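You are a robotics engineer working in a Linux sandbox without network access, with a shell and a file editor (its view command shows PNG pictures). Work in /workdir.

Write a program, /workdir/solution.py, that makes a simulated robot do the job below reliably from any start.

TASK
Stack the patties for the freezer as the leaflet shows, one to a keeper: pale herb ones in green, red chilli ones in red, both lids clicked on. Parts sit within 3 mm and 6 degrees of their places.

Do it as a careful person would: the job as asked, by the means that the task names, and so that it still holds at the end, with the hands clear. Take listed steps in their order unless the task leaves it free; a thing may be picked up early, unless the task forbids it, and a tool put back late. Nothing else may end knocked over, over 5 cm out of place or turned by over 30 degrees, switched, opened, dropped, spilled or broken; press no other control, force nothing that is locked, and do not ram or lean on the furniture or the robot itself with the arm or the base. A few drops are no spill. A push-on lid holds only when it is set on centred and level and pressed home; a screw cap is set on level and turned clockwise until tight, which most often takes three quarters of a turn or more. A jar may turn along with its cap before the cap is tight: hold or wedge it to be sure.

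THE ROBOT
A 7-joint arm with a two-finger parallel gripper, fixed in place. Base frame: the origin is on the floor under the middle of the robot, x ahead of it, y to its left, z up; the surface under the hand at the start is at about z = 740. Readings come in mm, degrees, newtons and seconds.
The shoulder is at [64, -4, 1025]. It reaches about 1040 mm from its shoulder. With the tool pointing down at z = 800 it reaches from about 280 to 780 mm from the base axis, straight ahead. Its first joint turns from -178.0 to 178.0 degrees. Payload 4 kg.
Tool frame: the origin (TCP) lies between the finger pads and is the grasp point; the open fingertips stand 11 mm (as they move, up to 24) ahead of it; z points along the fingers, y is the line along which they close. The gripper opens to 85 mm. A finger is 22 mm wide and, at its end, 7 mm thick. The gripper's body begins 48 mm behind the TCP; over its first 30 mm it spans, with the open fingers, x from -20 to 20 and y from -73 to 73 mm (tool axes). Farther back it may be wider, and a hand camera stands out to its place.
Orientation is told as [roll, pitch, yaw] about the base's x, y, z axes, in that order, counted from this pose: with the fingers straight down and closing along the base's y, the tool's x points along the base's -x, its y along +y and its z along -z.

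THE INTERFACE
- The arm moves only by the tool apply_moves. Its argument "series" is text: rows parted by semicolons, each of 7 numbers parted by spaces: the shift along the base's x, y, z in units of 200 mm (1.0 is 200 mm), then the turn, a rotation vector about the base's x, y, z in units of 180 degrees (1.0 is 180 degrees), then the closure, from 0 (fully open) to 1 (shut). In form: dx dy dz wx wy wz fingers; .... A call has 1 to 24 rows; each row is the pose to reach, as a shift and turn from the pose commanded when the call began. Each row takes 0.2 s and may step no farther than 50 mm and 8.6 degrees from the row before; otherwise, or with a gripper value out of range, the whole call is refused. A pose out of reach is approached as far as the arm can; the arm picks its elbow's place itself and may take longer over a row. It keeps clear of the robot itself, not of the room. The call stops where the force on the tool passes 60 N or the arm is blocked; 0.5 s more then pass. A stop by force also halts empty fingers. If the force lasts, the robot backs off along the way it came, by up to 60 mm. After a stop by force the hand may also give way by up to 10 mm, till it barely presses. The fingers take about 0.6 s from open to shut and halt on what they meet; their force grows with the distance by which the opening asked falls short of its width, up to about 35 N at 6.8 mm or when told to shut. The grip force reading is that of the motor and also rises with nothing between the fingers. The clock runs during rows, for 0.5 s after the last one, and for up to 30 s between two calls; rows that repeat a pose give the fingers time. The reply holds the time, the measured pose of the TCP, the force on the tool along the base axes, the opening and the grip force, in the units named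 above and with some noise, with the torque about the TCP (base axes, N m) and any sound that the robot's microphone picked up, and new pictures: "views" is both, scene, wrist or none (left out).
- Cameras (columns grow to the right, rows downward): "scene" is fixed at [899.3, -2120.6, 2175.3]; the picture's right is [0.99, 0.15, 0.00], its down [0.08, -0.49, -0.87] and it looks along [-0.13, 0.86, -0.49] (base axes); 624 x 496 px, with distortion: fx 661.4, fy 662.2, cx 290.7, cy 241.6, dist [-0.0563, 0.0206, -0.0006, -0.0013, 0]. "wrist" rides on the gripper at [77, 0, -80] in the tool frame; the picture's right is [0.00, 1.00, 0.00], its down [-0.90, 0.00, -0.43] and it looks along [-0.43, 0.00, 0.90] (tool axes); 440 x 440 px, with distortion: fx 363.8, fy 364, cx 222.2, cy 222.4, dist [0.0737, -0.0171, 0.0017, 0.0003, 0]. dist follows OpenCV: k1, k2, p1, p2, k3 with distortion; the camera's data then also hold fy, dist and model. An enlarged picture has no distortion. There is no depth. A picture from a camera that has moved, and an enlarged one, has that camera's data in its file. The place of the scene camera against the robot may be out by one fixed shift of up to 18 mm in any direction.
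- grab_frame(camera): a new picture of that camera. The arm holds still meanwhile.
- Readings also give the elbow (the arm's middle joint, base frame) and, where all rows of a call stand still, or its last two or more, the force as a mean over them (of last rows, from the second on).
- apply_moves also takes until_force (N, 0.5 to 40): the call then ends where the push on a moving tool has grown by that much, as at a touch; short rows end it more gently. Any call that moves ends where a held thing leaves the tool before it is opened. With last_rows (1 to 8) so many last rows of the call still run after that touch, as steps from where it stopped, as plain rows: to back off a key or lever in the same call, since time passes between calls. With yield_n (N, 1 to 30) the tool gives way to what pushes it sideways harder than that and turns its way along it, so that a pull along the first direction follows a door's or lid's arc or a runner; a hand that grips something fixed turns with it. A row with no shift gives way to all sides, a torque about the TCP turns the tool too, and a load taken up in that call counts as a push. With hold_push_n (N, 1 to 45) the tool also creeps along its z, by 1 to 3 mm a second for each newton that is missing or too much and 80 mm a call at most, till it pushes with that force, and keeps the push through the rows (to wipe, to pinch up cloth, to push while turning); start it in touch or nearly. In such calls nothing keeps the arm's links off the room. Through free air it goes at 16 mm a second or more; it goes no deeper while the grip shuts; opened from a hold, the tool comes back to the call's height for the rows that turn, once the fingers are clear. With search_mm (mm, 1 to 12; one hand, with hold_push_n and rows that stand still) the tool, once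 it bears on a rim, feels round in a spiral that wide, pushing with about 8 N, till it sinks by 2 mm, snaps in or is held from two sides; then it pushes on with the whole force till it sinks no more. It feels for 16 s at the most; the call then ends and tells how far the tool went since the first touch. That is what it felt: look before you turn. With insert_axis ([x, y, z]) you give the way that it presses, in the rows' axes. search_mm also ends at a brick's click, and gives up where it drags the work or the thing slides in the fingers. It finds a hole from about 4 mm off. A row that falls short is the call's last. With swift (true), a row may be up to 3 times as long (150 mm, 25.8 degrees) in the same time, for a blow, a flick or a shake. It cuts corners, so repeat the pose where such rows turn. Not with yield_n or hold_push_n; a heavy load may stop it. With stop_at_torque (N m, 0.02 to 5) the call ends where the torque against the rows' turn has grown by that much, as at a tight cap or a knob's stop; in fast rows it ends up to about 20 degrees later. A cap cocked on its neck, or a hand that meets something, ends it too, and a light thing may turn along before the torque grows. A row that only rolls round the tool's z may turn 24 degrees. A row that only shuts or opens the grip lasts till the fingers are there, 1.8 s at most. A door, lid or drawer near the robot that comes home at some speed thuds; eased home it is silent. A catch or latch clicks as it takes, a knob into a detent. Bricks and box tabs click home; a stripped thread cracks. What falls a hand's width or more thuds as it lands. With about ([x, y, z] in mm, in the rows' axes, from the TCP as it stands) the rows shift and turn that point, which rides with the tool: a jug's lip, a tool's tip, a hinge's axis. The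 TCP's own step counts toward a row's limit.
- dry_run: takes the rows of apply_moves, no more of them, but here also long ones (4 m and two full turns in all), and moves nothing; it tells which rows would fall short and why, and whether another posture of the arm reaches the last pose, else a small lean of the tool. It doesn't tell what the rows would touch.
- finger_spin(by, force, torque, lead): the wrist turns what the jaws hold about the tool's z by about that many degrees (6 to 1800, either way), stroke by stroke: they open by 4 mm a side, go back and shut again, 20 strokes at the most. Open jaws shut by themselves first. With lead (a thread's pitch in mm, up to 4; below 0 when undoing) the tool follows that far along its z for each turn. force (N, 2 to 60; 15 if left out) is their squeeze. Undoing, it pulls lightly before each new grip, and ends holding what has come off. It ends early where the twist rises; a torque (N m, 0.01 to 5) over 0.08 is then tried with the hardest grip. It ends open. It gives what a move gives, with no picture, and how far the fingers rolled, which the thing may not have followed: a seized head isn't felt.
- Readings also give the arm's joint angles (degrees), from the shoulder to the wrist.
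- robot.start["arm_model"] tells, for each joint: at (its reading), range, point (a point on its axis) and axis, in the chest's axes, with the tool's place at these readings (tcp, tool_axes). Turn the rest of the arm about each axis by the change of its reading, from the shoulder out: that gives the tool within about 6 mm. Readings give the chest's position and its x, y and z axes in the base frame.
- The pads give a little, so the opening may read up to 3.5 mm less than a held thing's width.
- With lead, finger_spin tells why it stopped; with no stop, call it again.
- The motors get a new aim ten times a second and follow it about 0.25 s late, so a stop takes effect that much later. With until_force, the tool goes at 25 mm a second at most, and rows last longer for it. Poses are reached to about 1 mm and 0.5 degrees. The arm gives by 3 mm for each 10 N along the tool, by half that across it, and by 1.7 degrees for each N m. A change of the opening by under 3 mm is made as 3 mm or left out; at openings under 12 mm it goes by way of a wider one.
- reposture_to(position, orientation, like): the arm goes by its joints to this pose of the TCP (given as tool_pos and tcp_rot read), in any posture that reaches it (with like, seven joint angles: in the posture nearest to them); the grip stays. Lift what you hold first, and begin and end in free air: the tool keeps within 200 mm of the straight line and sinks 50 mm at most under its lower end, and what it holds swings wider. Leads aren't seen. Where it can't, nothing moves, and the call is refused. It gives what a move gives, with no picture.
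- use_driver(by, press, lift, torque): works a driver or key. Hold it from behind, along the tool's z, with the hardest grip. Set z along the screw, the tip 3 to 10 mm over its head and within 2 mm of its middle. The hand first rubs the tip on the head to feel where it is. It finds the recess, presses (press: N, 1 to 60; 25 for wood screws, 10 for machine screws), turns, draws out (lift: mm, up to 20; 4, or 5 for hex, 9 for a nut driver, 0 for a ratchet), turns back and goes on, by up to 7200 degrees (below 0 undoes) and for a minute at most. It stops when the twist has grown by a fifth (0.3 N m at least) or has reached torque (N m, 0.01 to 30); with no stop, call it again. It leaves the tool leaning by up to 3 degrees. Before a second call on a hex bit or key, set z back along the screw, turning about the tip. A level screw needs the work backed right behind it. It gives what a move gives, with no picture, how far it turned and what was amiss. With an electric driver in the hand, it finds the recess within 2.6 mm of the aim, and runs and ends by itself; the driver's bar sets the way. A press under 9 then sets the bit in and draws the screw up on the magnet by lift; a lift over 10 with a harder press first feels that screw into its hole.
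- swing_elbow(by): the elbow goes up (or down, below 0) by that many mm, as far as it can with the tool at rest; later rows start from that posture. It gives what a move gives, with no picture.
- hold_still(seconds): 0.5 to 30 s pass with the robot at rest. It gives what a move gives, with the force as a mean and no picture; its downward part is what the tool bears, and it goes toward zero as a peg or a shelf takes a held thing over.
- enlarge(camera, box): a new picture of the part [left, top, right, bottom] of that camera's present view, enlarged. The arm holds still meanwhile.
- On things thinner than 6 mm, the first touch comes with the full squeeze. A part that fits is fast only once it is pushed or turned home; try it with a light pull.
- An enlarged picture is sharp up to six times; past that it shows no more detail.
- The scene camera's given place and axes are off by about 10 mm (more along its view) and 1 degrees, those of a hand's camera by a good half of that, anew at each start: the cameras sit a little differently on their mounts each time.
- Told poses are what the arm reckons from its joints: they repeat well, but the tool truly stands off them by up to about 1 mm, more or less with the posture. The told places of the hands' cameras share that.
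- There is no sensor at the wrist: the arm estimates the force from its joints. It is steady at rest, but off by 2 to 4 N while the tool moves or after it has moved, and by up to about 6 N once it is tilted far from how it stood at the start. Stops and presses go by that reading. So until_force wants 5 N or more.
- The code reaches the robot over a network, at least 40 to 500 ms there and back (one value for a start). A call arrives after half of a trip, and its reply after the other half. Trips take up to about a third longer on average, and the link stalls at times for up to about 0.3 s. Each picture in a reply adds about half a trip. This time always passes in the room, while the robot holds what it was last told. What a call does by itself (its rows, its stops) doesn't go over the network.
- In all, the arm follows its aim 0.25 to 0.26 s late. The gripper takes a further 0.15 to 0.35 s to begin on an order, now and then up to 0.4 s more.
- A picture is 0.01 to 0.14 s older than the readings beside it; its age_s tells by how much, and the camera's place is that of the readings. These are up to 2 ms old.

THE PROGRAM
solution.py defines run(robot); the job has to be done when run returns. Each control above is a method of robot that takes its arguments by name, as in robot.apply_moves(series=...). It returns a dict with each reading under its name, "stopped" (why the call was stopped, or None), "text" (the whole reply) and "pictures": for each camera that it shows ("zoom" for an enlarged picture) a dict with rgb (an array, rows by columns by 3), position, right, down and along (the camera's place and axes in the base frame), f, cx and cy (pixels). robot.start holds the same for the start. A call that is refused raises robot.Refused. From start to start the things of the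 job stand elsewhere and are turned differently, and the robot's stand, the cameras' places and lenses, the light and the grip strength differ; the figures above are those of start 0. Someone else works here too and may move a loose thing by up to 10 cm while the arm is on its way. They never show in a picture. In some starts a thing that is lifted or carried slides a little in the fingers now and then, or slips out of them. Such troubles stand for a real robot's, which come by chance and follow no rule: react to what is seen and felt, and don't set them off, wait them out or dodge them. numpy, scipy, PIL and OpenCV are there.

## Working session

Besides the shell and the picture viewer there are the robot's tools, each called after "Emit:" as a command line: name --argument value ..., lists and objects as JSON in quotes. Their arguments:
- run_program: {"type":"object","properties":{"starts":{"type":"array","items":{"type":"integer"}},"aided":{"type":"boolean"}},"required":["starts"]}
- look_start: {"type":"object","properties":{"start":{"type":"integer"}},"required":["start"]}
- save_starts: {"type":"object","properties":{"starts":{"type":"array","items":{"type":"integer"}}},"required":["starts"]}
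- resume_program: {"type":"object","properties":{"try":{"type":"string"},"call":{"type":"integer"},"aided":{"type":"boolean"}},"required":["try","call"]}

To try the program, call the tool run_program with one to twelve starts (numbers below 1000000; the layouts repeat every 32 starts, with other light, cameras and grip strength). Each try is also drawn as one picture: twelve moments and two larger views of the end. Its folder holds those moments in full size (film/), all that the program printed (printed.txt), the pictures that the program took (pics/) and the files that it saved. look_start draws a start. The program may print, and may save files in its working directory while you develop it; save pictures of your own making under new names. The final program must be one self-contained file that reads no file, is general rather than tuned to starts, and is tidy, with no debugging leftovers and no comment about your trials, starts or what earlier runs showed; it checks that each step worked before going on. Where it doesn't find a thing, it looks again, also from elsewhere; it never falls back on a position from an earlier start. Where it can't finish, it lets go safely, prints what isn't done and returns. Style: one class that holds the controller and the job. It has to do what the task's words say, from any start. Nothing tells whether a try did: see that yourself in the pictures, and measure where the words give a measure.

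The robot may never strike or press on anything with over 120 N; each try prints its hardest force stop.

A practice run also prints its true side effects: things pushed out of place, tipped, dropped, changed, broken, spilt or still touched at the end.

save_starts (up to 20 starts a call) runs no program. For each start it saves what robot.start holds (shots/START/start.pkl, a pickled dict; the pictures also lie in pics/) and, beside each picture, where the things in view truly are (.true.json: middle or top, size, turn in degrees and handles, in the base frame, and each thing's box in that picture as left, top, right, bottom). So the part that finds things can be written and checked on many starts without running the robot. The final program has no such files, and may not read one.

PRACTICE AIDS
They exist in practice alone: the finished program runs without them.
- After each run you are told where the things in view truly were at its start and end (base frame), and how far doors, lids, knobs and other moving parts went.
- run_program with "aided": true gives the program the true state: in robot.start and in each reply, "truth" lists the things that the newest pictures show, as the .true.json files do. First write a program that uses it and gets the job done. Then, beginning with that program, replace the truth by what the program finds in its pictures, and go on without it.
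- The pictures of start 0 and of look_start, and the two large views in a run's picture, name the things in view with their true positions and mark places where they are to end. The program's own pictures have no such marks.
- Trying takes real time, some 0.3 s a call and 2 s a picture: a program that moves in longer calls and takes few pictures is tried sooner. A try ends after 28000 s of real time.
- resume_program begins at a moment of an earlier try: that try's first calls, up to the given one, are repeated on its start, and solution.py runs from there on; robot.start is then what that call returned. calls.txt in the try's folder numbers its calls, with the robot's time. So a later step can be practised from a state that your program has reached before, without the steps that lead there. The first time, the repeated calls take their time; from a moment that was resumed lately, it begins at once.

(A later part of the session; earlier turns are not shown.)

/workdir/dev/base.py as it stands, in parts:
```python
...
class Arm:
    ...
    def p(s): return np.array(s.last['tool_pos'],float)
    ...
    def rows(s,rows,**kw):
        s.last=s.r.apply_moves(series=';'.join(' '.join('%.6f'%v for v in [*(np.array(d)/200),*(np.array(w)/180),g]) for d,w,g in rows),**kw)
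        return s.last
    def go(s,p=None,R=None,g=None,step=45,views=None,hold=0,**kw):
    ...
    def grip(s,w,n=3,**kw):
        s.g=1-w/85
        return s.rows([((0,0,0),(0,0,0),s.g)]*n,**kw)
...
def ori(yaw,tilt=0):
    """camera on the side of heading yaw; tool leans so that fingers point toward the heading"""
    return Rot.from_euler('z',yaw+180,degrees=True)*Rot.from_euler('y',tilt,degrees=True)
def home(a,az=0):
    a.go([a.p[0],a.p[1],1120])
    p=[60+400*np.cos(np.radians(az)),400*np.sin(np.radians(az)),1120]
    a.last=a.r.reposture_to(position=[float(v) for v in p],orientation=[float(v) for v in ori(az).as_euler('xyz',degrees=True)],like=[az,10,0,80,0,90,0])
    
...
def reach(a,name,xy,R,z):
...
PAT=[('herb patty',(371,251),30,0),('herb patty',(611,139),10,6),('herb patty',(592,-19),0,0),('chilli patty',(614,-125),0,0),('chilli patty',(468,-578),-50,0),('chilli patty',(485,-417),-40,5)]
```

```bash
cd /workdir && paste <(head -42 runs/013_start10/grips.txt | head -21) <(sed -n 22,42p runs/013_start10/grips.txt) <(cat runs/013_start42/grips.txt) | column -t -s$'\t'
```

```text
bash: column: command not found
```

```bash
cd /workdir && paste <(head -21 runs/013_start10/grips.txt) <(sed -n 22,42p runs/013_start10/grips.txt) <(cat runs/013_start42/grips.txt)
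```

```text
A 0 1.7 48.8 3.6 48.8 3.6 48.8 4.0	D 4 2.7 47.4 0.1 47.4 0.1 47.4 0.0	A 0 1.2 48.8 4.1 48.8 4.2 48.8 4.3
A 1 2.1 48.1 14.1 47.7 2.9 47.7 2.1	E 0 3.4 48.1 6.1 48.1 6.0 48.1 5.5	A 1 1.3 46.8 23.1 47.2 0.0 47.2 0.1
B 0 1.4 47.4 12.6 47.7 0.0 47.7 0.0	E 1 3.4 48.5 5.3 48.5 6.0 48.5 5.8	B 0 1.2 48.4 5.5 48.4 5.6 48.4 5.8
C 0 2.1 48.1 6.0 48.1 5.9 48.1 5.4	E 2 4.5 47.4 0.1 47.4 0.0 47.4 0.0	B 1 1.2 48.0 5.3 48.0 6.1 48.0 6.1
C 1 2.2 48.1 5.5 48.1 5.5 48.1 5.6	F 0 2.4 48.8 4.9 48.8 5.3 48.8 4.6	B 2 2.1 47.2 0.0 47.2 0.1 47.2 0.1
C 2 3.1 48.5 5.2 48.5 5.2 48.5 5.5	F 1 1.5 48.8 4.5 48.8 4.6 48.8 4.6	C 0 2.1 47.2 0.0 47.2 0.0 47.2 0.1
C 3 2.3 48.1 5.5 48.1 6.6 48.1 6.4	F 2 2.2 48.5 4.8 48.5 4.5 48.5 3.9	D 0 1.3 48.8 4.1 48.8 3.6 48.8 4.9
C 4 2.2 48.5 4.7 48.5 4.6 48.5 4.4	F 3 1.6 48.5 3.9 48.5 4.5 48.5 4.4	D 1 1.5 48.8 4.1 48.8 4.3 48.8 4.5
C 5 2.3 48.5 4.6 48.5 4.5 48.5 4.6	F 4 1.5 48.5 3.8 48.5 4.7 48.5 4.3	D 2 2.2 46.8 0.0 46.8 0.0 46.8 0.0
C 6 2.2 48.5 4.2 48.5 4.5 48.5 4.1	F 5 1.5 48.5 4.6 48.8 3.8 48.5 4.1	E 0 3.3 47.2 13.8 47.2 0.1 47.2 0.0
C 7 2.2 48.5 4.1 48.5 3.5 48.5 4.0	F 6 1.5 48.5 4.4 48.8 3.9 48.8 4.4	F 0 1.3 48.8 4.6 48.8 4.8 48.8 4.6
C 8 2.2 48.5 3.5 48.5 3.9 48.5 3.4	F 7 1.7 48.8 4.0 48.8 4.3 48.8 3.3	F 1 2.1 49.1 7.2 47.2 0.1 47.2 0.0
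C 9 2.2 48.5 3.6 48.5 3.6 48.5 3.4	F 8 1.5 48.5 3.8 48.8 4.0 48.8 4.3	
C 10 1.9 48.1 3.6 48.1 3.4 48.1 3.8	F 9 1.6 48.5 4.4 48.8 4.5 48.8 4.2	
C 11 2.2 48.1 4.1 48.1 3.9 48.1 3.3	F 10 1.7 48.5 4.2 48.8 3.7 48.8 4.2	
C 12 2.1 48.1 3.6 48.1 4.7 48.1 4.1	F 11 2.2 48.8 4.4 48.8 4.6 48.8 4.5	
C 13 2.2 48.1 3.5 48.1 3.8 48.1 4.2	F 12 1.6 48.5 3.9 48.8 4.3 48.8 4.5	
D 0 1.5 48.5 5.1 48.5 4.8 48.5 5.2	F 13 1.6 48.5 4.0 48.8 3.9 48.8 4.4	
D 1 1.6 48.5 4.8 48.5 4.3 48.5 4.6		
D 2 1.7 48.8 5.0 48.8 4.7 48.8 4.7		
D 3 1.8 48.8 4.4 48.8 3.5 48.8 4.7		
```

```bash
cd /workdir && cat dev/base.py > solution.py; cat >> solution.py <<'E'
def run(robot):
    a=Arm(robot)
    home(a); out=open('grips.txt','w')
    Z=(0,0,0); g=lambda w:1-w/85
    for (name,xy,yaw,dz),v in zip(PAT,'ABCDEF'):
        a.grip(66); R=ori(yaw-45); z=769+dz
        P=reach(a,name,xy,R,z); print(v,end=' '); P=np.array(P,float); fails=0
        for k in range(14):
            y=R.apply([0,1,0]); s=(-1)**k
            off={'A':3,'B':1}.get(v,0)
            P=P+y[:2]*s*off
            a.go([*P,z-(6 if v=='E' else 0)],R); t0=a.last['time']
            if v in 'ABE': a.grip(47,n=1)
            if v=='C': a.grip(49.7,n=1); print('(%.1f %.1f)'%(a.last['grip_width'],a.last['finger_force']),end=''); a.grip(46.2,n=1)
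            if v=='D': a.grip(49.4,n=1)
            if v=='F': a.rows([(y*s*0.8*i,Z,g(47)) for i in range(1,7)]); a.g=g(47); P=a.p[:2]
            l=a.last; r=[l['time']-t0,l['grip_width'],l['finger_force']]
            for j in range(1):
                a.last=robot.hold_still(seconds=1); l=a.last; r+=[l['grip_width'],l['finger_force']]
            ok=all(2.5<f<8 for f in r[2::2])
            out.write(v+' %d '%k+' '.join('%.1f'%x for x in r)+'\n')
            print('%.0f'%l['finger_force'] if ok else '[%s]'%' '.join('%.1f'%x for x in r[1:]),end=' ')
            a.grip(66,n=1)
            if not (0.3 if v=='D' else 2.5)<l['finger_force']<8:
                fails+=1
                if fails==2: break
                R=ori(yaw+45); a.go([*P,z],R)
        print()
        a.go([*P,850],R)
    out.close()
E
```

```text
(no output)
```

Emit:
run_program --starts '[42,10]' --aided true

```text
start 42: the program ran to its end; ended at 327 s after 233 calls; force stops 0; side effects: ke herb patty0 broken; ke herb patty1 broken; ke herb patty2 broken; ke chilli patty1 broken; ke chilli patty2 broken; picture: runs/014_start42/film.png
truly, at the start (base frame, mm): keeper holder middle [469.0, -176.0, 749.0], turned -88.0 degrees; green keeper middle [385.0, -12.0, 758.0], turned 84.0 degrees; herb patty middle [371.0, 251.0, 749.0], turned 3.0 degrees; green keeper middle [328.0, 78.0, 758.0], turned -57.0 degrees; herb patty middle [610.0, 139.0, 756.0], turned -52.0 degrees; green keeper middle [294.0, -21.0, 758.0], turned 0.0 degrees; herb patty middle [592.0, -19.0, 749.0], turned -72.0 degrees; red keeper middle [331.0, -297.0, 758.0], turned 16.0 degrees; chilli patty middle [615.0, -125.0, 749.0], turned -93.0 degrees; red keeper middle [365.0, -398.0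, 758.0], turned 73.0 degrees; chilli patty middle [468.0, -578.0, 749.0], turned 21.0 degrees; red keeper middle [365.0, -511.0, 758.0], turned -37.0 degrees; chilli patty middle [485.0, -417.0, 754.0], turned -63.0 degrees; green lid middle [333.0, -99.0, 752.0], turned 86.0 degrees; red lid middle [320.0, -186.0, 752.0], turned -64.0 degrees; patty plate middle [553.0, 154.0, 747.0], turned 82.0 degrees
truly, at the end (base frame, mm): keeper holder middle [469.0, -176.0, 749.0], turned -88.0 degrees; green keeper middle [385.0, -12.0, 758.0], turned 84.0 degrees; herb patty middle [371.0, 251.0, 749.0], turned -4.0 degrees; green keeper middle [328.0, 78.0, 758.0], turned -57.0 degrees; herb patty middle [609.0, 139.0, 754.0], turned -52.0 degrees; green keeper middle [294.0, -21.0, 758.0], turned 0.0 degrees; herb patty middle [592.0, -19.0, 749.0], turned -72.0 degrees; red keeper middle [331.0, -297.0, 758.0], turned 16.0 degrees; chilli patty middle [615.0, -126.0, 749.0], turned -95.0 degrees; red keeper middle [365.0, -398.0, 758.0], turned 73.0 degrees; chilli patty middle [468.0, -578.0, 749.0], turned 21.0 degrees; red keeper middle [365.0, -511.0, 758.0], turned -37.0 degrees; chilli patty middle [484.0, -423.0, 754.0], turned -64.0 degrees; green lid middle [333.0, -99.0, 752.0], turned 86.0 degrees; red lid middle [320.0, -186.0, 752.0], turned -64.0 degrees; patty plate middle [522.0, -398.0, 747.0], turned 88.0 degrees
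A 4 [48.0 5.2 46.8 0.0] 4 4 4 4 3 3 4 [48.0 2.5 48.0 3.5] 4 4 4 4 
B 4 5 4 4 [47.6 13.1 47.2 0.0] 4 4 [47.6 13.3 48.0 0.1] 
C (50.4 1.0)[44.9 31.2 46.8 0.1] (50.1 1.6)6 (50.1 1.3)[56.4 0.1 46.8 1.4] 
D [50.1 0.7 50.1 1.8] [50.4 1.1 50.4 0.6] [50.1 1.6 50.1 1.7] [50.1 1.6 50.1 1.2] [50.4 0.5 50.4 0.3] [50.1 1.5 50.1 1.7] [50.1 1.5 50.1 1.5] [50.4 1.2 50.4 1.0] [50.1 1.6 50.1 2.1] [50.1 1.0 50.1 1.0] [50.4 0.8 50.4 0.8] [49.7 1.3 50.1 1.2] [50.1 0.8 50.1 0.9] [50.4 0.9 50.4 1.0] 
E 4 5 [56.8 0.1 48.0 2.3] [47.6 0.0 47.6 0.0] 
F 6 6 4 [56.8 1.2 47.2 0.1] [56.8 0.8 47.2 0.1]

start 10: the program ran to its end; ended at 504 s after 294 calls; force stops 0; side effects: ke herb patty2 broken; ke chilli patty1 broken; ke chilli patty2 broken; picture: runs/014_start10/film.png
truly, at the start (base frame, mm): keeper holder middle [469.0, -177.0, 749.0], turned -88.0 degrees; green keeper middle [385.0, -12.0, 758.0], turned 84.0 degrees; herb patty middle [371.0, 251.0, 749.0], turned 3.0 degrees; green keeper middle [328.0, 78.0, 758.0], turned -57.0 degrees; herb patty middle [611.0, 139.0, 756.0], turned -52.0 degrees; green keeper middle [294.0, -21.0, 758.0], turned 0.0 degrees; herb patty middle [592.0, -19.0, 749.0], turned -72.0 degrees; red keeper middle [331.0, -297.0, 758.0], turned 16.0 degrees; chilli patty middle [614.0, -125.0, 749.0], turned -93.0 degrees; red keeper middle [365.0, -398.0, 758.0], turned 73.0 degrees; chilli patty middle [468.0, -578.0, 749.0], turned 21.0 degrees; chilli patty middle [485.0, -417.0, 754.0], turned -63.0 degrees; green lid middle [333.0, -99.0, 752.0], turned 86.0 degrees; red lid middle [320.0, -186.0, 752.0], turned -64.0 degrees; leaflet middle [814.0, -130.0, 873.0], turned -83.0 degrees; patty plate middle [521.0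, -398.0, 747.0], turned 88.0 degrees
truly, at the end (base frame, mm): keeper holder middle [469.0, -177.0, 749.0], turned -88.0 degrees; green keeper middle [385.0, -12.0, 758.0], turned 84.0 degrees; herb patty middle [371.0, 251.0, 749.0], turned -4.0 degrees; green keeper middle [328.0, 78.0, 758.0], turned -57.0 degrees; herb patty middle [607.0, 142.0, 754.0], turned -49.0 degrees; green keeper middle [294.0, -21.0, 758.0], turned 0.0 degrees; herb patty middle [593.0, -19.0, 749.0], turned -72.0 degrees; red keeper middle [331.0, -297.0, 758.0], turned 16.0 degrees; chilli patty middle [614.0, -125.0, 749.0], turned -95.0 degrees; red keeper middle [365.0, -398.0, 758.0], turned 73.0 degrees; chilli patty middle [467.0, -578.0, 749.0], turned 21.0 degrees; red keeper middle [365.0, -511.0, 758.0], turned -37.0 degrees; chilli patty middle [479.0, -413.0, 754.0], turned -64.0 degrees; green lid middle [333.0, -99.0, 752.0], turned 86.0 degrees; red lid middle [320.0, -186.0, 752.0], turned -64.0 degrees; patty plate middle [521.0, -398.0, 747.0], turned 88.0 degrees
A 4 [49.6 0.1 48.1 1.0] 4 5 4 4 4 4 4 4 4 4 4 4 
B 5 5 4 5 4 4 4 4 4 4 4 4 4 3 
C (50.3 1.2)[43.3 25.5 46.6 0.1] (50.0 0.8)[56.2 0.0 46.2 0.2] 
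D [50.0 1.8 50.0 1.2] [50.3 0.9 50.3 0.6] [49.6 1.3 50.0 1.7] [50.0 1.1 50.0 1.3] [50.3 1.1 50.3 1.7] [50.0 2.5 50.0 2.0] [50.0 1.4 50.0 1.2] [50.3 0.9 50.3 1.1] [49.6 1.7 50.0 1.3] [50.0 1.0 50.0 1.4] [50.3 1.2 50.3 0.8] [49.6 1.6 50.0 1.9] [50.0 1.0 50.0 1.6] [50.3 0.6 50.3 0.8] 
E 5 4 [48.1 17.7 47.4 0.8] 4 5 [47.4 0.6 47.4 0.9] 
F 4 5 [46.6 0.2 46.6 0.0] 5 5 4 4 4 4 4 5 4 4 4
```

```bash
cd /workdir && cat dev/base.py > solution.py; cat >> solution.py <<'E'
def run(robot):
    a=Arm(robot)
    home(a); out=open('grips.txt','w')
    Z=(0,0,0); g=lambda w:1-w/85
    for (name,xy,yaw,dz),v in zip(PAT,[(47.9,49.3),(49.8,),(49.5,),(49.2,),(49.0,),(48.3,49.4)]):
        a.grip(66); R=ori(yaw-45); z=769+dz
        P=reach(a,name,xy,R,z); print(v,end=' '); P=np.array(P,float); fails=0
        for k in range(12):
            a.go([*P,z],R); t0=a.last['time']
            a.g=g(v[-1])
            if len(v)==2: a.rows([((0,0,0.3),Z,g(v[0]))]+[((0,0,0.3+0.1*i),Z,a.g) for i in range(1,5)])
            else: a.grip(v[0],n=1)
            l=a.last; r=[l['grip_width'],l['finger_force']]
            a.go([*P,z+14],R); l=a.last; r+=[l['grip_width'],l['finger_force']]
            st=l['stopped']
            print('%.1f/%.1f>%.1f%s'%(r[0],r[1],r[3],'!' if st else ''),end=' ')
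            a.go([*P,z+1],R)
            a.grip(66,n=1)
            if r[1]>8 or r[3]>8 or (r[3]<0.3 and (r[2]<48.4 or r[2]>52 or st)):
                fails+=1
                if fails==2: break
                R=ori(yaw+45); a.go([*P,z],R)
        print()
        a.go([*P,850],R)
    out.close()
E
```

```text
(no output)
```

Emit:
run_program --starts '[42,10]' --aided true

```text
start 42: the program ran to its end; ended at 447 s after 396 calls; force stops 0; side effects: none; picture: runs/015_start42/film.png
truly, at the start (base frame, mm): keeper holder middle [469.0, -176.0, 749.0], turned -88.0 degrees; green keeper middle [385.0, -12.0, 758.0], turned 84.0 degrees; herb patty middle [371.0, 251.0, 749.0], turned 3.0 degrees; green keeper middle [328.0, 78.0, 758.0], turned -57.0 degrees; herb patty middle [610.0, 139.0, 756.0], turned -52.0 degrees; green keeper middle [294.0, -21.0, 758.0], turned 0.0 degrees; herb patty middle [592.0, -19.0, 749.0], turned -72.0 degrees; red keeper middle [331.0, -297.0, 758.0], turned 16.0 degrees; chilli patty middle [615.0, -125.0, 749.0], turned -93.0 degrees; red keeper middle [365.0, -398.0, 758.0], turned 73.0 degrees; chilli patty middle [468.0, -578.0, 749.0], turned 21.0 degrees; red keeper middle [365.0, -511.0, 758.0], turned -37.0 degrees; chilli patty middle [485.0, -417.0, 754.0], turned -63.0 degrees; green lid middle [333.0, -99.0, 752.0], turned 86.0 degrees; red lid middle [320.0, -186.0, 752.0], turned -64.0 degrees; patty plate middle [553.0, 154.0, 747.0], turned 82.0 degrees
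truly, at the end (base frame, mm): keeper holder middle [469.0, -176.0, 749.0], turned -88.0 degrees; green keeper middle [385.0, -12.0, 758.0], turned 84.0 degrees; herb patty middle [370.0, 248.0, 749.0], turned 1.0 degrees; green keeper middle [328.0, 78.0, 758.0], turned -57.0 degrees; herb patty middle [607.0, 141.0, 754.0], turned -53.0 degrees; green keeper middle [294.0, -21.0, 758.0], turned 0.0 degrees; herb patty middle [643.0, -4.0, 749.0], turned -76.0 degrees; red keeper middle [331.0, -297.0, 758.0], turned 16.0 degrees; chilli patty middle [615.0, -125.0, 749.0], turned -93.0 degrees; red keeper middle [365.0, -398.0, 758.0], turned 73.0 degrees; chilli patty middle [468.0, -581.0, 749.0], turned 28.0 degrees; red keeper middle [365.0, -511.0, 758.0], turned -37.0 degrees; chilli patty middle [486.0, -417.0, 754.0], turned -64.0 degrees; green lid middle [333.0, -99.0, 752.0], turned 86.0 degrees; red lid middle [320.0, -186.0, 752.0], turned -64.0 degrees; patty plate middle [522.0, -398.0, 747.0], turned 88.0 degrees
(47.9, 49.3) 49.1/2.7>2.8 49.1/3.2>3.7 49.1/0.0>0.1 48.0/0.2>0.0 49.1/3.0>3.3 49.1/3.1>2.9 48.8/4.4>4.3 49.1/3.0>2.2 49.1/2.6>3.2 48.8/3.6>3.3 48.4/4.2>4.3 49.1/3.0>3.0 
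(49.8,) 50.1/0.7>0.6 50.4/0.7>0.7 50.4/0.3>0.5 50.4/0.4>0.6 50.4/0.6>0.7 50.1/0.9>1.0 50.1/0.8>0.5 50.4/0.6>0.4 50.4/0.7>0.4 50.4/0.6>0.8 50.8/1.0>0.3 50.1/1.2>0.7 
(49.5,) 50.4/0.7>1.1 50.4/0.6>0.3 50.1/1.1>2.0 50.1/1.5>1.6 50.4/0.6>1.1 50.4/1.0>0.4 50.1/1.6>1.8 50.1/1.2>1.0 50.1/0.9>0.7 50.4/0.7>0.4 49.7/0.6>1.3 50.1/0.8>1.1 
(49.2,) 49.7/0.1>0.1 50.1/0.0>0.0 50.1/0.1>0.1 50.1/0.0>0.0 50.1/0.1>0.1 50.1/0.0>0.0 50.1/0.1>0.0 50.1/0.1>0.0 50.1/0.2>0.0 50.1/0.0>0.0 50.1/0.0>0.0 50.1/0.1>0.1 
(49.0,) 49.7/1.9>1.9 48.8/0.2>0.0 48.8/0.0>0.0 48.8/0.0>0.1 48.8/0.0>0.1 48.8/0.0>0.1 48.8/0.1>0.1 48.8/0.0>0.0 48.8/0.1>0.0 48.8/0.2>0.2 48.8/0.1>0.1 48.8/0.1>0.1 
(48.3, 49.4) 49.7/1.8>2.0 49.7/2.9>2.9 49.1/3.3>2.9 48.8/4.2>4.2 49.1/3.4>3.8 49.1/3.4>2.9 48.8/4.3>4.5 49.1/3.3>3.0 50.1/1.5>0.9 48.8/4.5>4.6 49.1/3.0>2.8 48.8/4.8>3.8

start 10: the program ran to its end; ended at 567 s after 393 calls; force stops 0; side effects: ke herb patty0 broken; picture: runs/015_start10/film.png
truly, at the start (base frame, mm): keeper holder middle [469.0, -177.0, 749.0], turned -88.0 degrees; green keeper middle [385.0, -12.0, 758.0], turned 84.0 degrees; herb patty middle [371.0, 251.0, 749.0], turned 3.0 degrees; green keeper middle [328.0, 78.0, 758.0], turned -57.0 degrees; herb patty middle [611.0, 139.0, 756.0], turned -52.0 degrees; green keeper middle [294.0, -21.0, 758.0], turned 0.0 degrees; herb patty middle [592.0, -19.0, 749.0], turned -72.0 degrees; red keeper middle [331.0, -297.0, 758.0], turned 16.0 degrees; chilli patty middle [614.0, -125.0, 749.0], turned -93.0 degrees; red keeper middle [365.0, -398.0, 758.0], turned 73.0 degrees; chilli patty middle [468.0, -578.0, 749.0], turned 21.0 degrees; chilli patty middle [485.0, -417.0, 754.0], turned -63.0 degrees; green lid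 middle [333.0, -99.0, 752.0], turned 86.0 degrees; red lid middle [320.0, -186.0, 752.0], turned -64.0 degrees; leaflet middle [814.0, -130.0, 873.0], turned -83.0 degrees; patty plate middle [521.0, -398.0, 747.0], turned 88.0 degrees
truly, at the end (base frame, mm): keeper holder middle [469.0, -177.0, 749.0], turned -88.0 degrees; green keeper middle [385.0, -12.0, 758.0], turned 84.0 degrees; herb patty middle [371.0, 251.0, 749.0], turned -4.0 degrees; green keeper middle [328.0, 78.0, 758.0], turned -57.0 degrees; herb patty middle [605.0, 143.0, 754.0], turned -50.0 degrees; green keeper middle [294.0, -21.0, 758.0], turned 0.0 degrees; herb patty middle [593.0, -21.0, 749.0], turned -77.0 degrees; red keeper middle [331.0, -297.0, 758.0], turned 16.0 degrees; chilli patty middle [618.0, -128.0, 749.0], turned -100.0 degrees; red keeper middle [365.0, -398.0, 758.0], turned 73.0 degrees; chilli patty middle [467.0, -580.0, 749.0], turned 28.0 degrees; red keeper middle [365.0, -511.0, 758.0], turned -37.0 degrees; chilli patty middle [486.0, -419.0, 754.0], turned -63.0 degrees; green lid middle [333.0, -99.0, 752.0], turned 86.0 degrees; red lid middle [320.0, -186.0, 752.0], turned -64.0 degrees; patty plate middle [521.0, -398.0, 747.0], turned 88.0 degrees
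(47.9, 49.3) 49.2/2.8>2.4 49.2/3.1>3.0 48.8/3.8>3.6 48.5/5.0>4.8 48.8/3.2>2.5 48.8/3.3>3.6 50.7/0.0>0.1 48.8/3.1>3.3 48.1/4.2>3.4 48.8/2.6>2.2 50.0/0.1>0.0 48.1/0.0>0.1 
(49.8,) 50.3/0.3>0.5 50.3/1.1>0.7 50.3/0.7>0.0 50.3/0.6>0.4 50.0/0.9>1.0 50.0/0.9>0.3 50.3/0.5>0.6 50.3/0.4>1.0 50.3/1.0>0.5 50.7/0.4>0.3 50.0/1.5>1.2 50.0/1.6>1.4 
(49.5,) 50.3/0.7>1.2 49.6/1.1>1.7 50.0/0.7>1.8 50.0/1.2>1.1 50.3/1.2>0.8 49.6/1.8>1.3 50.0/1.3>1.1 50.0/0.8>1.2 50.3/0.2>0.7 49.6/1.5>1.2 50.0/1.0>1.2 50.0/0.9>0.6 
(49.2,) 49.6/2.2>2.3 50.0/2.0>1.8 50.0/1.4>0.8 49.6/2.2>1.9 50.0/1.8>1.6 50.0/1.0>0.9 49.6/2.0>2.0 49.6/1.4>1.7 50.0/0.7>0.4 49.6/1.7>1.6 49.6/1.2>1.7 50.0/1.0>1.1 
(49.0,) 49.6/2.0>2.3 48.8/0.2>0.0 48.8/0.1>0.0 48.8/0.0>0.0 48.8/0.0>0.1 48.8/0.0>0.2 48.8/0.1>0.1 48.8/0.0>0.0 48.8/0.0>0.2 48.8/0.0>0.0 48.8/0.0>0.0 48.8/0.0>0.2 
(48.3, 49.4) 49.6/2.1>2.4 49.2/3.1>3.4 49.2/3.6>3.1 48.8/4.9>3.9 49.6/3.1>2.7 49.2/3.3>3.1 48.8/4.1>5.1 49.2/3.3>3.3 49.2/3.5>3.2 48.8/4.3>4.1 49.2/3.0>3.2 49.2/3.2>3.1
```

```bash
cd /workdir; ls; ls dev; cat dev/base.py; echo ------; cat dev/vis.py
```

```text
dev
pics
runs
shots
solution.py
start0
a.png
b.png
base.py
fix10.pkl
s.png
sheet.py
t1.py
vis.py
w.png
import numpy as np, cv2, pickle
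from scipy.spatial.transform import Rotation as Rot
class Arm:
    def __init__(s,robot):
        s.r=robot; s.last=robot.start; s.g=0.0
    @property
    def p(s): return np.array(s.last['tool_pos'],float)
    @property
    def R(s): return Rot.from_euler('xyz',s.last['tcp_rot'],degrees=True)
    def rows(s,rows,**kw):
        s.last=s.r.apply_moves(series=';'.join(' '.join('%.6f'%v for v in [*(np.array(d)/200),*(np.array(w)/180),g]) for d,w,g in rows),**kw)
        return s.last
    def go(s,p=None,R=None,g=None,step=45,views=None,hold=0,**kw):
        p=s.p if p is None else np.array(p,float); R=s.R if R is None else R
        if g is not None: s.g=g
        while True:
            d=p-s.p; w=(R*s.R.inv()).as_rotvec(degrees=True)
            n=int(max(1,np.ceil(np.linalg.norm(d)/step),np.ceil(np.linalg.norm(w)/8)))
            m=min(n,24-hold)
            a=dict(kw)
            if views and m==n: a['views']=views
            s.rows([(d*min(k,m)/n,w*min(k,m)/n,s.g) for k in range(1,m+1+hold)],**a)
            if m==n or s.last['stopped']: break
        return s.last
    def grip(s,w,n=3,**kw):
        s.g=1-w/85
        return s.rows([((0,0,0),(0,0,0),s.g)]*n,**kw)
    def rel(s,d,step=45,**kw):
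        d=np.array(d,float); n=int(max(1,np.ceil(np.linalg.norm(d)/step)))
        return s.rows([(d*k/n,(0,0,0),s.g) for k in range(1,n+1)],**kw)
    def show(s,tag=''):
        l=s.last
        extra=[x for x in l['text'].split('\n') if x.split(':')[0] not in ('time','tool_pos','tcp_rot','contact_force','ft_torque','grip_width','finger_force','joint angles','elbow','chest position','chest axes',"joints allow a turn about the tool's z of",'truth')]
        print(tag,'t',l['time'],'pos',l['tool_pos'],'rot',l['tcp_rot'],'F',l['contact_force'],'w',l['grip_width'],'ff',l['finger_force'],'stop',l['stopped'],extra)
    def truth(s,name=''):
        for t in s.last.get('truth',[]):
            if name in t['name']: print('    ',t['name'],t['centre'],t['yaw'],t['tilt'],t['foot_top_z'],t['size'],{k:v for k,v in t.items() if k not in('name','centre','yaw','tilt','foot_top_z','size','box')})
def ori(yaw,tilt=0):
    """camera on the side of heading yaw; tool leans so that fingers point toward the heading"""
    return Rot.from_euler('z',yaw+180,degrees=True)*Rot.from_euler('y',tilt,degrees=True)
def home(a,az=0):
    a.go([a.p[0],a.p[1],1120])
    p=[60+400*np.cos(np.radians(az)),400*np.sin(np.radians(az)),1120]
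    a.last=a.r.reposture_to(position=[float(v) for v in p],orientation=[float(v) for v in ori(az).as_euler('xyz',degrees=True)],like=[az,10,0,80,0,90,0])
    
LOG=[]
def keep(a,tag,cam='wrist',r=None):
    r=r or a.last
    LOG.append(dict(tag=tag,pic=r['pictures'][cam],p=a.p,R=a.R.as_matrix(),w=a.last['grip_width'],truth=r.get('truth')))
def dump(name='log.pkl'):
    pickle.dump(LOG,open(name,'wb'))
def tip(w):
    s=np.sin(np.radians(-6))+w/2/57
    return 11+57*(np.sqrt(1-s*s)-np.cos(np.radians(39.8)))
def view_pose(target,R,dist,v=0):
    """TCP so that the camera sees target at dist on its axis"""
    M=R.as_matrix()@np.diag([-1.,1,-1])
    al=M@np.array([-0.43,0,0.903]); dn=M@np.array([-0.903,0,-0.43])
    return np.array(target)-dist*(al+v*dn)-M@np.array([77,0,-80])
def near(a,name,xy):
    c=[t for t in a.last['truth'] if t['name']==name]
    return min(c,key=lambda t:np.hypot(*(np.array(t['centre'][:2])-xy[:2])))
def reach(a,name,xy,R,z):
    xy=np.array(xy,float)
    for k in range(6):
        a.go([*xy,850],R); a.go([*xy,z+28],R,views='wrist')
        t=near(a,name,xy); n=np.array(t['centre'][:2])
        if np.hypot(*(n-xy))<3: break
        xy=n; a.go([*a.p[:2],850],R)
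    a.go([*n,z],R)
    return n
def brief(a,tag):
    l=a.last; print('  %s t%.1f w%.1f f%.1f z%.1f Fz%.1f %s'%(tag,l['time'],l['grip_width'],l['finger_force'],l['tool_pos'][2],l['contact_force'][2],(l['stopped'] or '')[:50]),end=' |')
PAT=[('herb patty',(371,251),30,0),('herb patty',(611,139),10,6),('herb patty',(592,-19),0,0),('chilli patty',(614,-125),0,0),('chilli patty',(468,-578),-50,0),('chilli patty',(485,-417),-40,5)]
------
import numpy as np, cv2
from scipy.spatial.transform import Rotation as Rot
from scipy.optimize import least_squares
from scipy.ndimage import gaussian_filter1d, map_coordinates
class View:
    def __init__(s,pic,fix=np.zeros(6)):
        s.rgb=pic['rgb'].astype(np.float32)
        s.A0=np.array([pic['right'],pic['down'],pic['along']],float).T
        s.A0=Rot.from_matrix(s.A0).as_matrix()
        s.c0=np.array(pic['position'],float)
        s.K=np.array([[pic['f'],0,pic['cx']],[0,pic.get('fy',pic['f']),pic['cy']],[0,0,1.]])
        s.d=np.array(pic.get('dist',np.zeros(5)),float)
        s.set(fix)
    def set(s,fix):
        s.c=s.c0+s.A0@fix[:3]; s.A=s.A0@Rot.from_rotvec(fix[3:6],degrees=True).as_matrix()
    def project(s,P):
        q=(np.asarray(P,float)-s.c)@s.A
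        x,y=q[...,0]/q[...,2],q[...,1]/q[...,2]
        k1,k2,p1,p2,k3=s.d; r=x*x+y*y; k=1+r*(k1+r*(k2+r*k3))
        return np.stack([s.K[0,0]*(x*k+2*p1*x*y+p2*(r+2*x*x))+s.K[0,2],s.K[1,1]*(y*k+p1*(r+2*y*y)+2*p2*x*y)+s.K[1,2]],-1)
    def norm(s,uv):
        n=cv2.undistortPoints(np.asarray(uv,float).reshape(-1,1,2),s.K,s.d).reshape(-1,2)
        return np.c_[n,np.ones(len(n))]
    def onplane(s,n,z):
        d=n@s.A.T
        return s.c+d*((z-s.c[2])/d[:,2])[:,None]
    def chroma(s,col):
        r,g,b=s.rgb.transpose(2,0,1)
        return g-(r+b)/2 if col=='green' else r-(g+b)/2
    def band(s,ch,c,r,half,span,n=90):
        a=np.arange(n)*2*np.pi/n; u=np.c_[np.cos(a),np.sin(a),0*a]
        st=0.2; o=np.arange(-span-half-1,span+half+1.01,st)
        P=np.array(c)+u[:,None]*(r+o)[None,:,None]
        uv=s.project(P)
        v=map_coordinates(ch,[uv[...,1],uv[...,0]],order=1,cval=np.nan)
        g=gaussian_filter1d(v,0.4/st,axis=1,order=1)/st
        k=int(round(half/st))
        resp=g[:,:-2*k]-g[:,2*k:]; o=o[k:-k]
        ok=np.isfinite(resp).all(1); resp=np.nan_to_num(resp)
        i=resp[:,1:-1].argmax(1)+1; j=np.arange(n)
        y0,y1,y2=resp[j,i-1],resp[j,i],resp[j,i+1]
        off=o[i]+st*np.clip(0.5*(y0-y2)/(y0-2*y1+y2-1e-9),-1,1)
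        ok&=y1>0.3*np.median(y1)
        return s.project(np.array(c)+u*(r+off)[:,None])[ok],y1[ok]
```

```bash
cd /workdir; cat dev/t1.py; echo -----; diff <(cat dev/base.py) solution.py | head -120; ls shots shots/0 shots/0/pics; cat shots/0/pics/*scene*.true.json | head -60
```

```text
import pickle,sys; sys.path.insert(0,'dev')
from vis import *
L=pickle.load(open('runs/007_start10/log.pkl','rb'))
V=[View(l['pic']) for l in L if l['tag']!='z']
feats=[['green',480,-125,758,28.5],['red',484,-230,758,28.5],['green',385,-12,776,28.5],['green',328,78,776,28.5],['green',294,-21,776,28.5]]
use={0:range(9),1:range(9),2:[8,9,10,11,12,13],3:[8,10,11,12],4:[8,9,10,11,12]}
fix=np.zeros(6); C=np.array([f[1:] for f in feats],float)
def fitc(P,c,r):
    return least_squares(lambda x:np.hypot(*(P[:,:2]-x).T)-r,c[:2],loss='cauchy',f_scale=0.5).x
for it,span in enumerate([10,4,2,1.5]):
    obs=[]
    for k in use:
        for i in use[k]:
            v=V[i]; c=C[k,:3].copy()
            for sp in ([span,span/2,2] if it<2 else [span]):
                uv,w=v.band(v.chroma(feats[k][0]),c,C[k,3],1.5,sp)
                c[:2]=fitc(v.onplane(v.norm(uv),c[2]),c,C[k,3])
            obs.append((k,i,v.norm(uv),c))
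    def res(x):
        for v in V: v.set(x[:6])
        Cx=x[6:].reshape(-1,4); out=[]
        for k,i,n,c in obs:
            P=V[i].onplane(n,Cx[k,2]); out.append(np.hypot(*(P[:,:2]-Cx[k,:2]).T)-Cx[k,3])
        out.append((Cx[2:,2]-776)*0.3)
        return np.concatenate(out)
    r=least_squares(res,np.r_[fix,C.ravel()],loss='soft_l1',f_scale=0.3)
    fix=r.x[:6]; C=r.x[6:].reshape(-1,4); res(r.x)
    print(it,fix.round(2),np.median(abs(r.fun)).round(3)); print(C.round(2))
for k,i,n,c in obs:
    P=V[i].onplane(n,C[k,2]); print(k,i,len(n),(fitc(P,c,C[k,3])-C[k,:2]).round(2),np.median(np.hypot(*(P[:,:2]-C[k,:2]).T)).round(2))
print(np.linalg.norm(C[0,:2]-C[1,:2]))
pickle.dump((fix,C),open('dev/fix10.pkl','wb'))
-----
74a75,99
> def run(robot):
>     a=Arm(robot)
>     home(a); out=open('grips.txt','w')
>     Z=(0,0,0); g=lambda w:1-w/85
>     for (name,xy,yaw,dz),v in zip(PAT,[(47.9,49.3),(49.8,),(49.5,),(49.2,),(49.0,),(48.3,49.4)]):
>         a.grip(66); R=ori(yaw-45); z=769+dz
>         P=reach(a,name,xy,R,z); print(v,end=' '); P=np.array(P,float); fails=0
>         for k in range(12):
>             a.go([*P,z],R); t0=a.last['time']
>             a.g=g(v[-1])
>             if len(v)==2: a.rows([((0,0,0.3),Z,g(v[0]))]+[((0,0,0.3+0.1*i),Z,a.g) for i in range(1,5)])
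>             else: a.grip(v[0],n=1)
>             l=a.last; r=[l['grip_width'],l['finger_force']]
>             a.go([*P,z+14],R); l=a.last; r+=[l['grip_width'],l['finger_force']]
>             st=l['stopped']
>             print('%.1f/%.1f>%.1f%s'%(r[0],r[1],r[3],'!' if st else ''),end=' ')
>             a.go([*P,z+1],R)
>             a.grip(66,n=1)
>             if r[1]>8 or r[3]>8 or (r[3]<0.3 and (r[2]<48.4 or r[2]>52 or st)):
>                 fails+=1
>                 if fails==2: break
>                 R=ori(yaw+45); a.go([*P,z],R)
>         print()
>         a.go([*P,850],R)
>     out.close()
shots:
0
1
10
11
12
13
14
15
2
3
4
5
6
7
8
9

shots/0:
pics
start.pkl

shots/0/pics:
000_scene.json
000_scene.png
000_scene.true.json
000_wrist.json
000_wrist.png
000_wrist.true.json
{"time_s": 0.0, "things": [{"name": "keeper holder", "centre": [601.0, 324.0, 749.0], "size": [210.0, 105.0, 18.0], "yaw": -133.0, "tilt": 0, "foot_top_z": [740.0, 758.0], "box": [278, 230, 331, 256]}, {"name": "green keeper", "centre": [338.0, 328.0, 758.0], "size": [60.0, 60.0, 36.0], "yaw": 135.0, "tilt": 0, "foot_top_z": [740.0, 776.0], "box": [238, 229, 252, 242]}, {"name": "herb patty", "centre": [473.0, 662.0, 749.0], "size": [51.0, 51.0, 19.0], "yaw": 123.0, "tilt": 0, "foot_top_z": [740.0, 759.0], "box": [282, 201, 292, 208]}, {"name": "green keeper", "centre": [348.0, 218.0, 758.0], "size": [60.0, 60.0, 36.0], "yaw": 43.0, "tilt": 0, "foot_top_z": [740.0, 776.0], "box": [235, 241, 249, 255]}, {"name": "herb patty", "centre": [264.0, 604.0, 749.0], "size": [51.0, 51.0, 19.0], "yaw": -171.0, "tilt": 0, "foot_top_z": [740.0, 759.0], "box": [237, 203, 247, 211]}, {"name": "green keeper", "centre": [197.0, 451.0, 758.0], "size": [60.0, 60.0, 36.0], "yaw": -16.0, "tilt": 0, "foot_top_z":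 [740.0, 776.0], "box": [213, 213, 227, 226]}, {"name": "herb patty", "centre": [428.0, 351.0, 749.0], "size": [51.0, 51.0, 19.0], "yaw": 115.0, "tilt": 0, "foot_top_z": [740.0, 759.0], "box": [261, 232, 272, 240]}, {"name": "red keeper", "centre": [553.0, 59.0, 758.0], "size": [60.0, 60.0, 36.0], "yaw": 141.0, "tilt": 0, "foot_top_z": [740.0, 776.0], "box": [277, 264, 292, 279]}, {"name": "chilli patty", "centre": [902.0, 182.0, 749.0], "size": [51.0, 51.0, 19.0], "yaw": 114.0, "tilt": 0, "foot_top_z": [740.0, 759.0], "box": [368, 260, 380, 269]}, {"name": "red keeper", "centre": [621.0, -38.0, 758.0], "size": [60.0, 60.0, 36.0], "yaw": 14.0, "tilt": 0, "foot_top_z": [740.0, 776.0], "box": [291, 279, 306, 295]}, {"name": "chilli patty", "centre": [814.0, -72.0, 749.0], "size": [51.0, 51.0, 19.0], "yaw": -174.0, "tilt": 0, "foot_top_z": [740.0, 759.0], "box": [341, 293, 354, 304]}, {"name": "red keeper", "centre": [708.0, -108.0, 758.0], "size": [60.0, 60.0, 36.0], "yaw": -156.0, "tilt": 0, "foot_top_z": [740.0, 776.0], "box": [311, 291, 327, 307]}, {"name": "chilli patty", "centre": [618.0, 180.0, 749.0], "size": [51.0, 51.0, 19.0], "yaw": 158.0, "tilt": 0, "foot_top_z": [740.0, 759.0], "box": [299, 255, 311, 264]}, {"name": "green lid", "centre": [518.0, 160.0, 752.0], "size": [60.0, 60.0, 24.0], "yaw": 45.0, "tilt": 0, "foot_top_z": [740.0, 764.0], "box": [272, 256, 287, 265]}, {"name": "red lid", "centre": [448.0, 118.0, 752.0], "size": [60.0, 60.0, 24.0], "yaw": 139.0, "tilt": 0, "foot_top_z": [740.0, 764.0], "box": [254, 260, 269, 270]}, {"name": "patty plate", "centre": [412.0, 471.0, 747.0], "size": [190.0, 190.0, 14.0], "yaw": 138.0, "tilt": 0, "foot_top_z": [740.0, 753.0], "box": [247, 212, 289, 233]}]}
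```

View /workdir/start0/pics/000_scene.png

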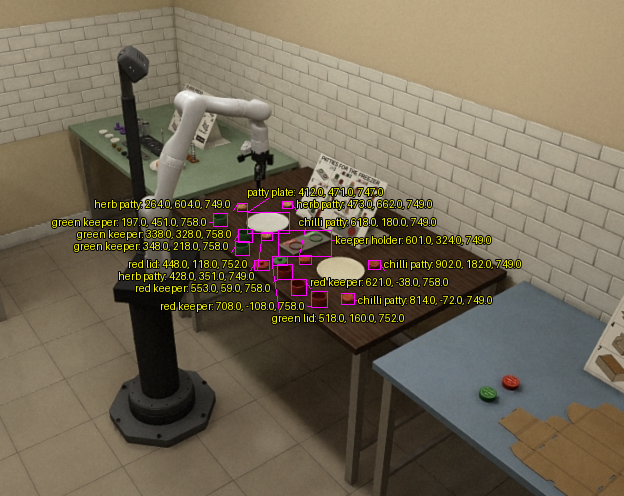

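```bash
cd /workdir; python3 - <<'E'
import json,numpy as np
for s in range(16):
    T={}
    for c in ('scene','wrist'):
        try:
            for t in json.load(open(f'shots/{s}/pics/000_{c}.true.json'))['things']: T[(t['name'],tuple(t['centre']))]=t
        except Exception as e: print(e)
    o={}
    for (n,c),t in T.items():
        o.setdefault(n,[]).append('%d@%d'%(np.hypot(c[0]-60,c[1]),np.degrees(np.arctan2(c[1],c[0]-60))))
    print(s,'; '.join(f"{k.replace('keeper holder','HOLD').replace('green ','g').replace('red ','r').replace(' patty','').replace('keeper','K').replace('lid','L')}: {' '.join(v)}" for k,v in sorted(o.items()) if 'plate' not in k))
E
ls runs/007_start10 runs/007_start10/pics | head -40
```

```text
0 chilli: 861@12 757@-5 586@17; gK: 429@49 361@37 471@73; gL: 485@19; herb: 780@58 637@71 508@43; HOLD: 630@30; rK: 496@6 562@-3 656@-9; rL: 405@16
1 chilli: 899@15 735@9 711@15; gK: 407@52 678@41 553@80; gL: 388@33; herb: 473@62 643@53 517@51; HOLD: 553@32; rK: 533@6 691@32 694@-7; rL: 455@21
2 chilli: 473@20 767@15 685@-1; gK: 350@60 432@70 354@78; gL: 409@35; herb: 507@82 571@60 774@63; HOLD: 539@40; rK: 381@16 479@2; rL: 293@38
3 chilli: 538@-4; gK: 315@1 543@4 421@47; gL: 279@-16; herb: 321@28 633@36 641@21; HOLD: 435@-6; rK: 352@-32 396@-47 495@-49; rL: 577@-16
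4 chilli: 748@17 865@10 676@31; gK: 422@37 409@51 508@72; gL: 443@23; herb: 586@65 680@47 565@46; HOLD: 581@23; rK: 557@5 615@-1 742@-9; rL: 486@11
5 chilli: 788@20 895@1 650@0; gK: 512@41 423@40 469@52; gL: 462@27; herb: 683@50 726@60 604@68; HOLD: 641@28; rK: 852@-5 720@-3; rL: 529@16
6 chilli: 849@16 648@-2; gK: 439@45 414@57 531@67; gL: 479@33; herb: 686@72 652@51 715@38; HOLD: 601@32; rK: 718@20 562@11 752@-8; rL: 635@18
7 chilli: 852@-1 715@-6; gK: 431@37 421@49 345@33; gL: 450@17; herb: 551@50 643@52 668@35; HOLD: 588@24; rK: 716@24 594@0 655@-11; rL: 533@9
8 chilli: 446@9 871@9 867@2; gK: 408@38 429@51 432@70; gL: 470@28; herb: 642@59 679@44 503@66; HOLD: 605@28; rK: 567@2 614@-10 656@-3; rL: 538@14
9 chilli: 588@-1 789@14 592@21; gK: 652@38 662@47 392@49; gL: 475@79; herb: 512@59 673@66 639@85; HOLD: 528@41; rK: 408@32 523@13 419@14; rL: 438@66
10 chilli: 567@-12 707@-54 595@-44; gK: 325@-2 279@16 234@-5; gL: 290@-19; herb: 399@38 568@14 532@-2; HOLD: 445@-23; leaflet: 765@-9; rK: 402@-47 501@-52; rL: 319@-35
11 chilli: 689@38 864@18 499@14; gK: 436@48 479@61 541@71; gL: 453@35; herb: 669@74 733@69 546@84; HOLD: 589@31; rK: 675@-4 612@3 871@4; rL: 429@23
12 chilli: 838@18 797@8; gK: 486@55 550@73 699@74; gL: 444@45; herb: 472@81 795@72 634@62; HOLD: 619@37; rK: 476@19 652@1 601@9; rL: 483@34
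13 chilli: 391@-53 486@-27 691@-24; gK: 523@11 447@45 585@53; gL: 395@35; herb: 719@40 554@31 660@49; HOLD: 405@8; rK: 285@-21 561@0 377@-36; rL: 280@8
14 chilli: 849@12 643@-14 721@6; gK: 336@35 367@51 470@76; gL: 424@20; herb: 503@45 642@34 647@61; HOLD: 545@25; rK: 687@20 584@-8 774@-9; rL: 481@9
15 chilli: 850@10 701@27 515@18; gK: 527@44 494@57 560@71; gL: 527@34; herb: 650@55 661@69 577@56; HOLD: 693@39; rK: 596@13 602@3 688@-1; rL: 593@23
runs/007_start10:
calls.txt
film
film.png
log.pkl
pics
printed.txt
solution.py

runs/007_start10/pics:
000_scene.json
000_scene.png
000_wrist.json
000_wrist.png
004_wrist.json
004_wrist.png
005_wrist.json
005_wrist.png
006_wrist.json
006_wrist.png
008_wrist.json
008_wrist.png
009_wrist.json
009_wrist.png
011_wrist.json
011_wrist.png
012_wrist.json
012_wrist.png
014_wrist.json
014_wrist.png
015_wrist.json
015_wrist.png
017_wrist.json
017_wrist.png
018_wrist.json
018_wrist.png
020_wrist.json
020_wrist.png
021_wrist.json
021_wrist.png
```

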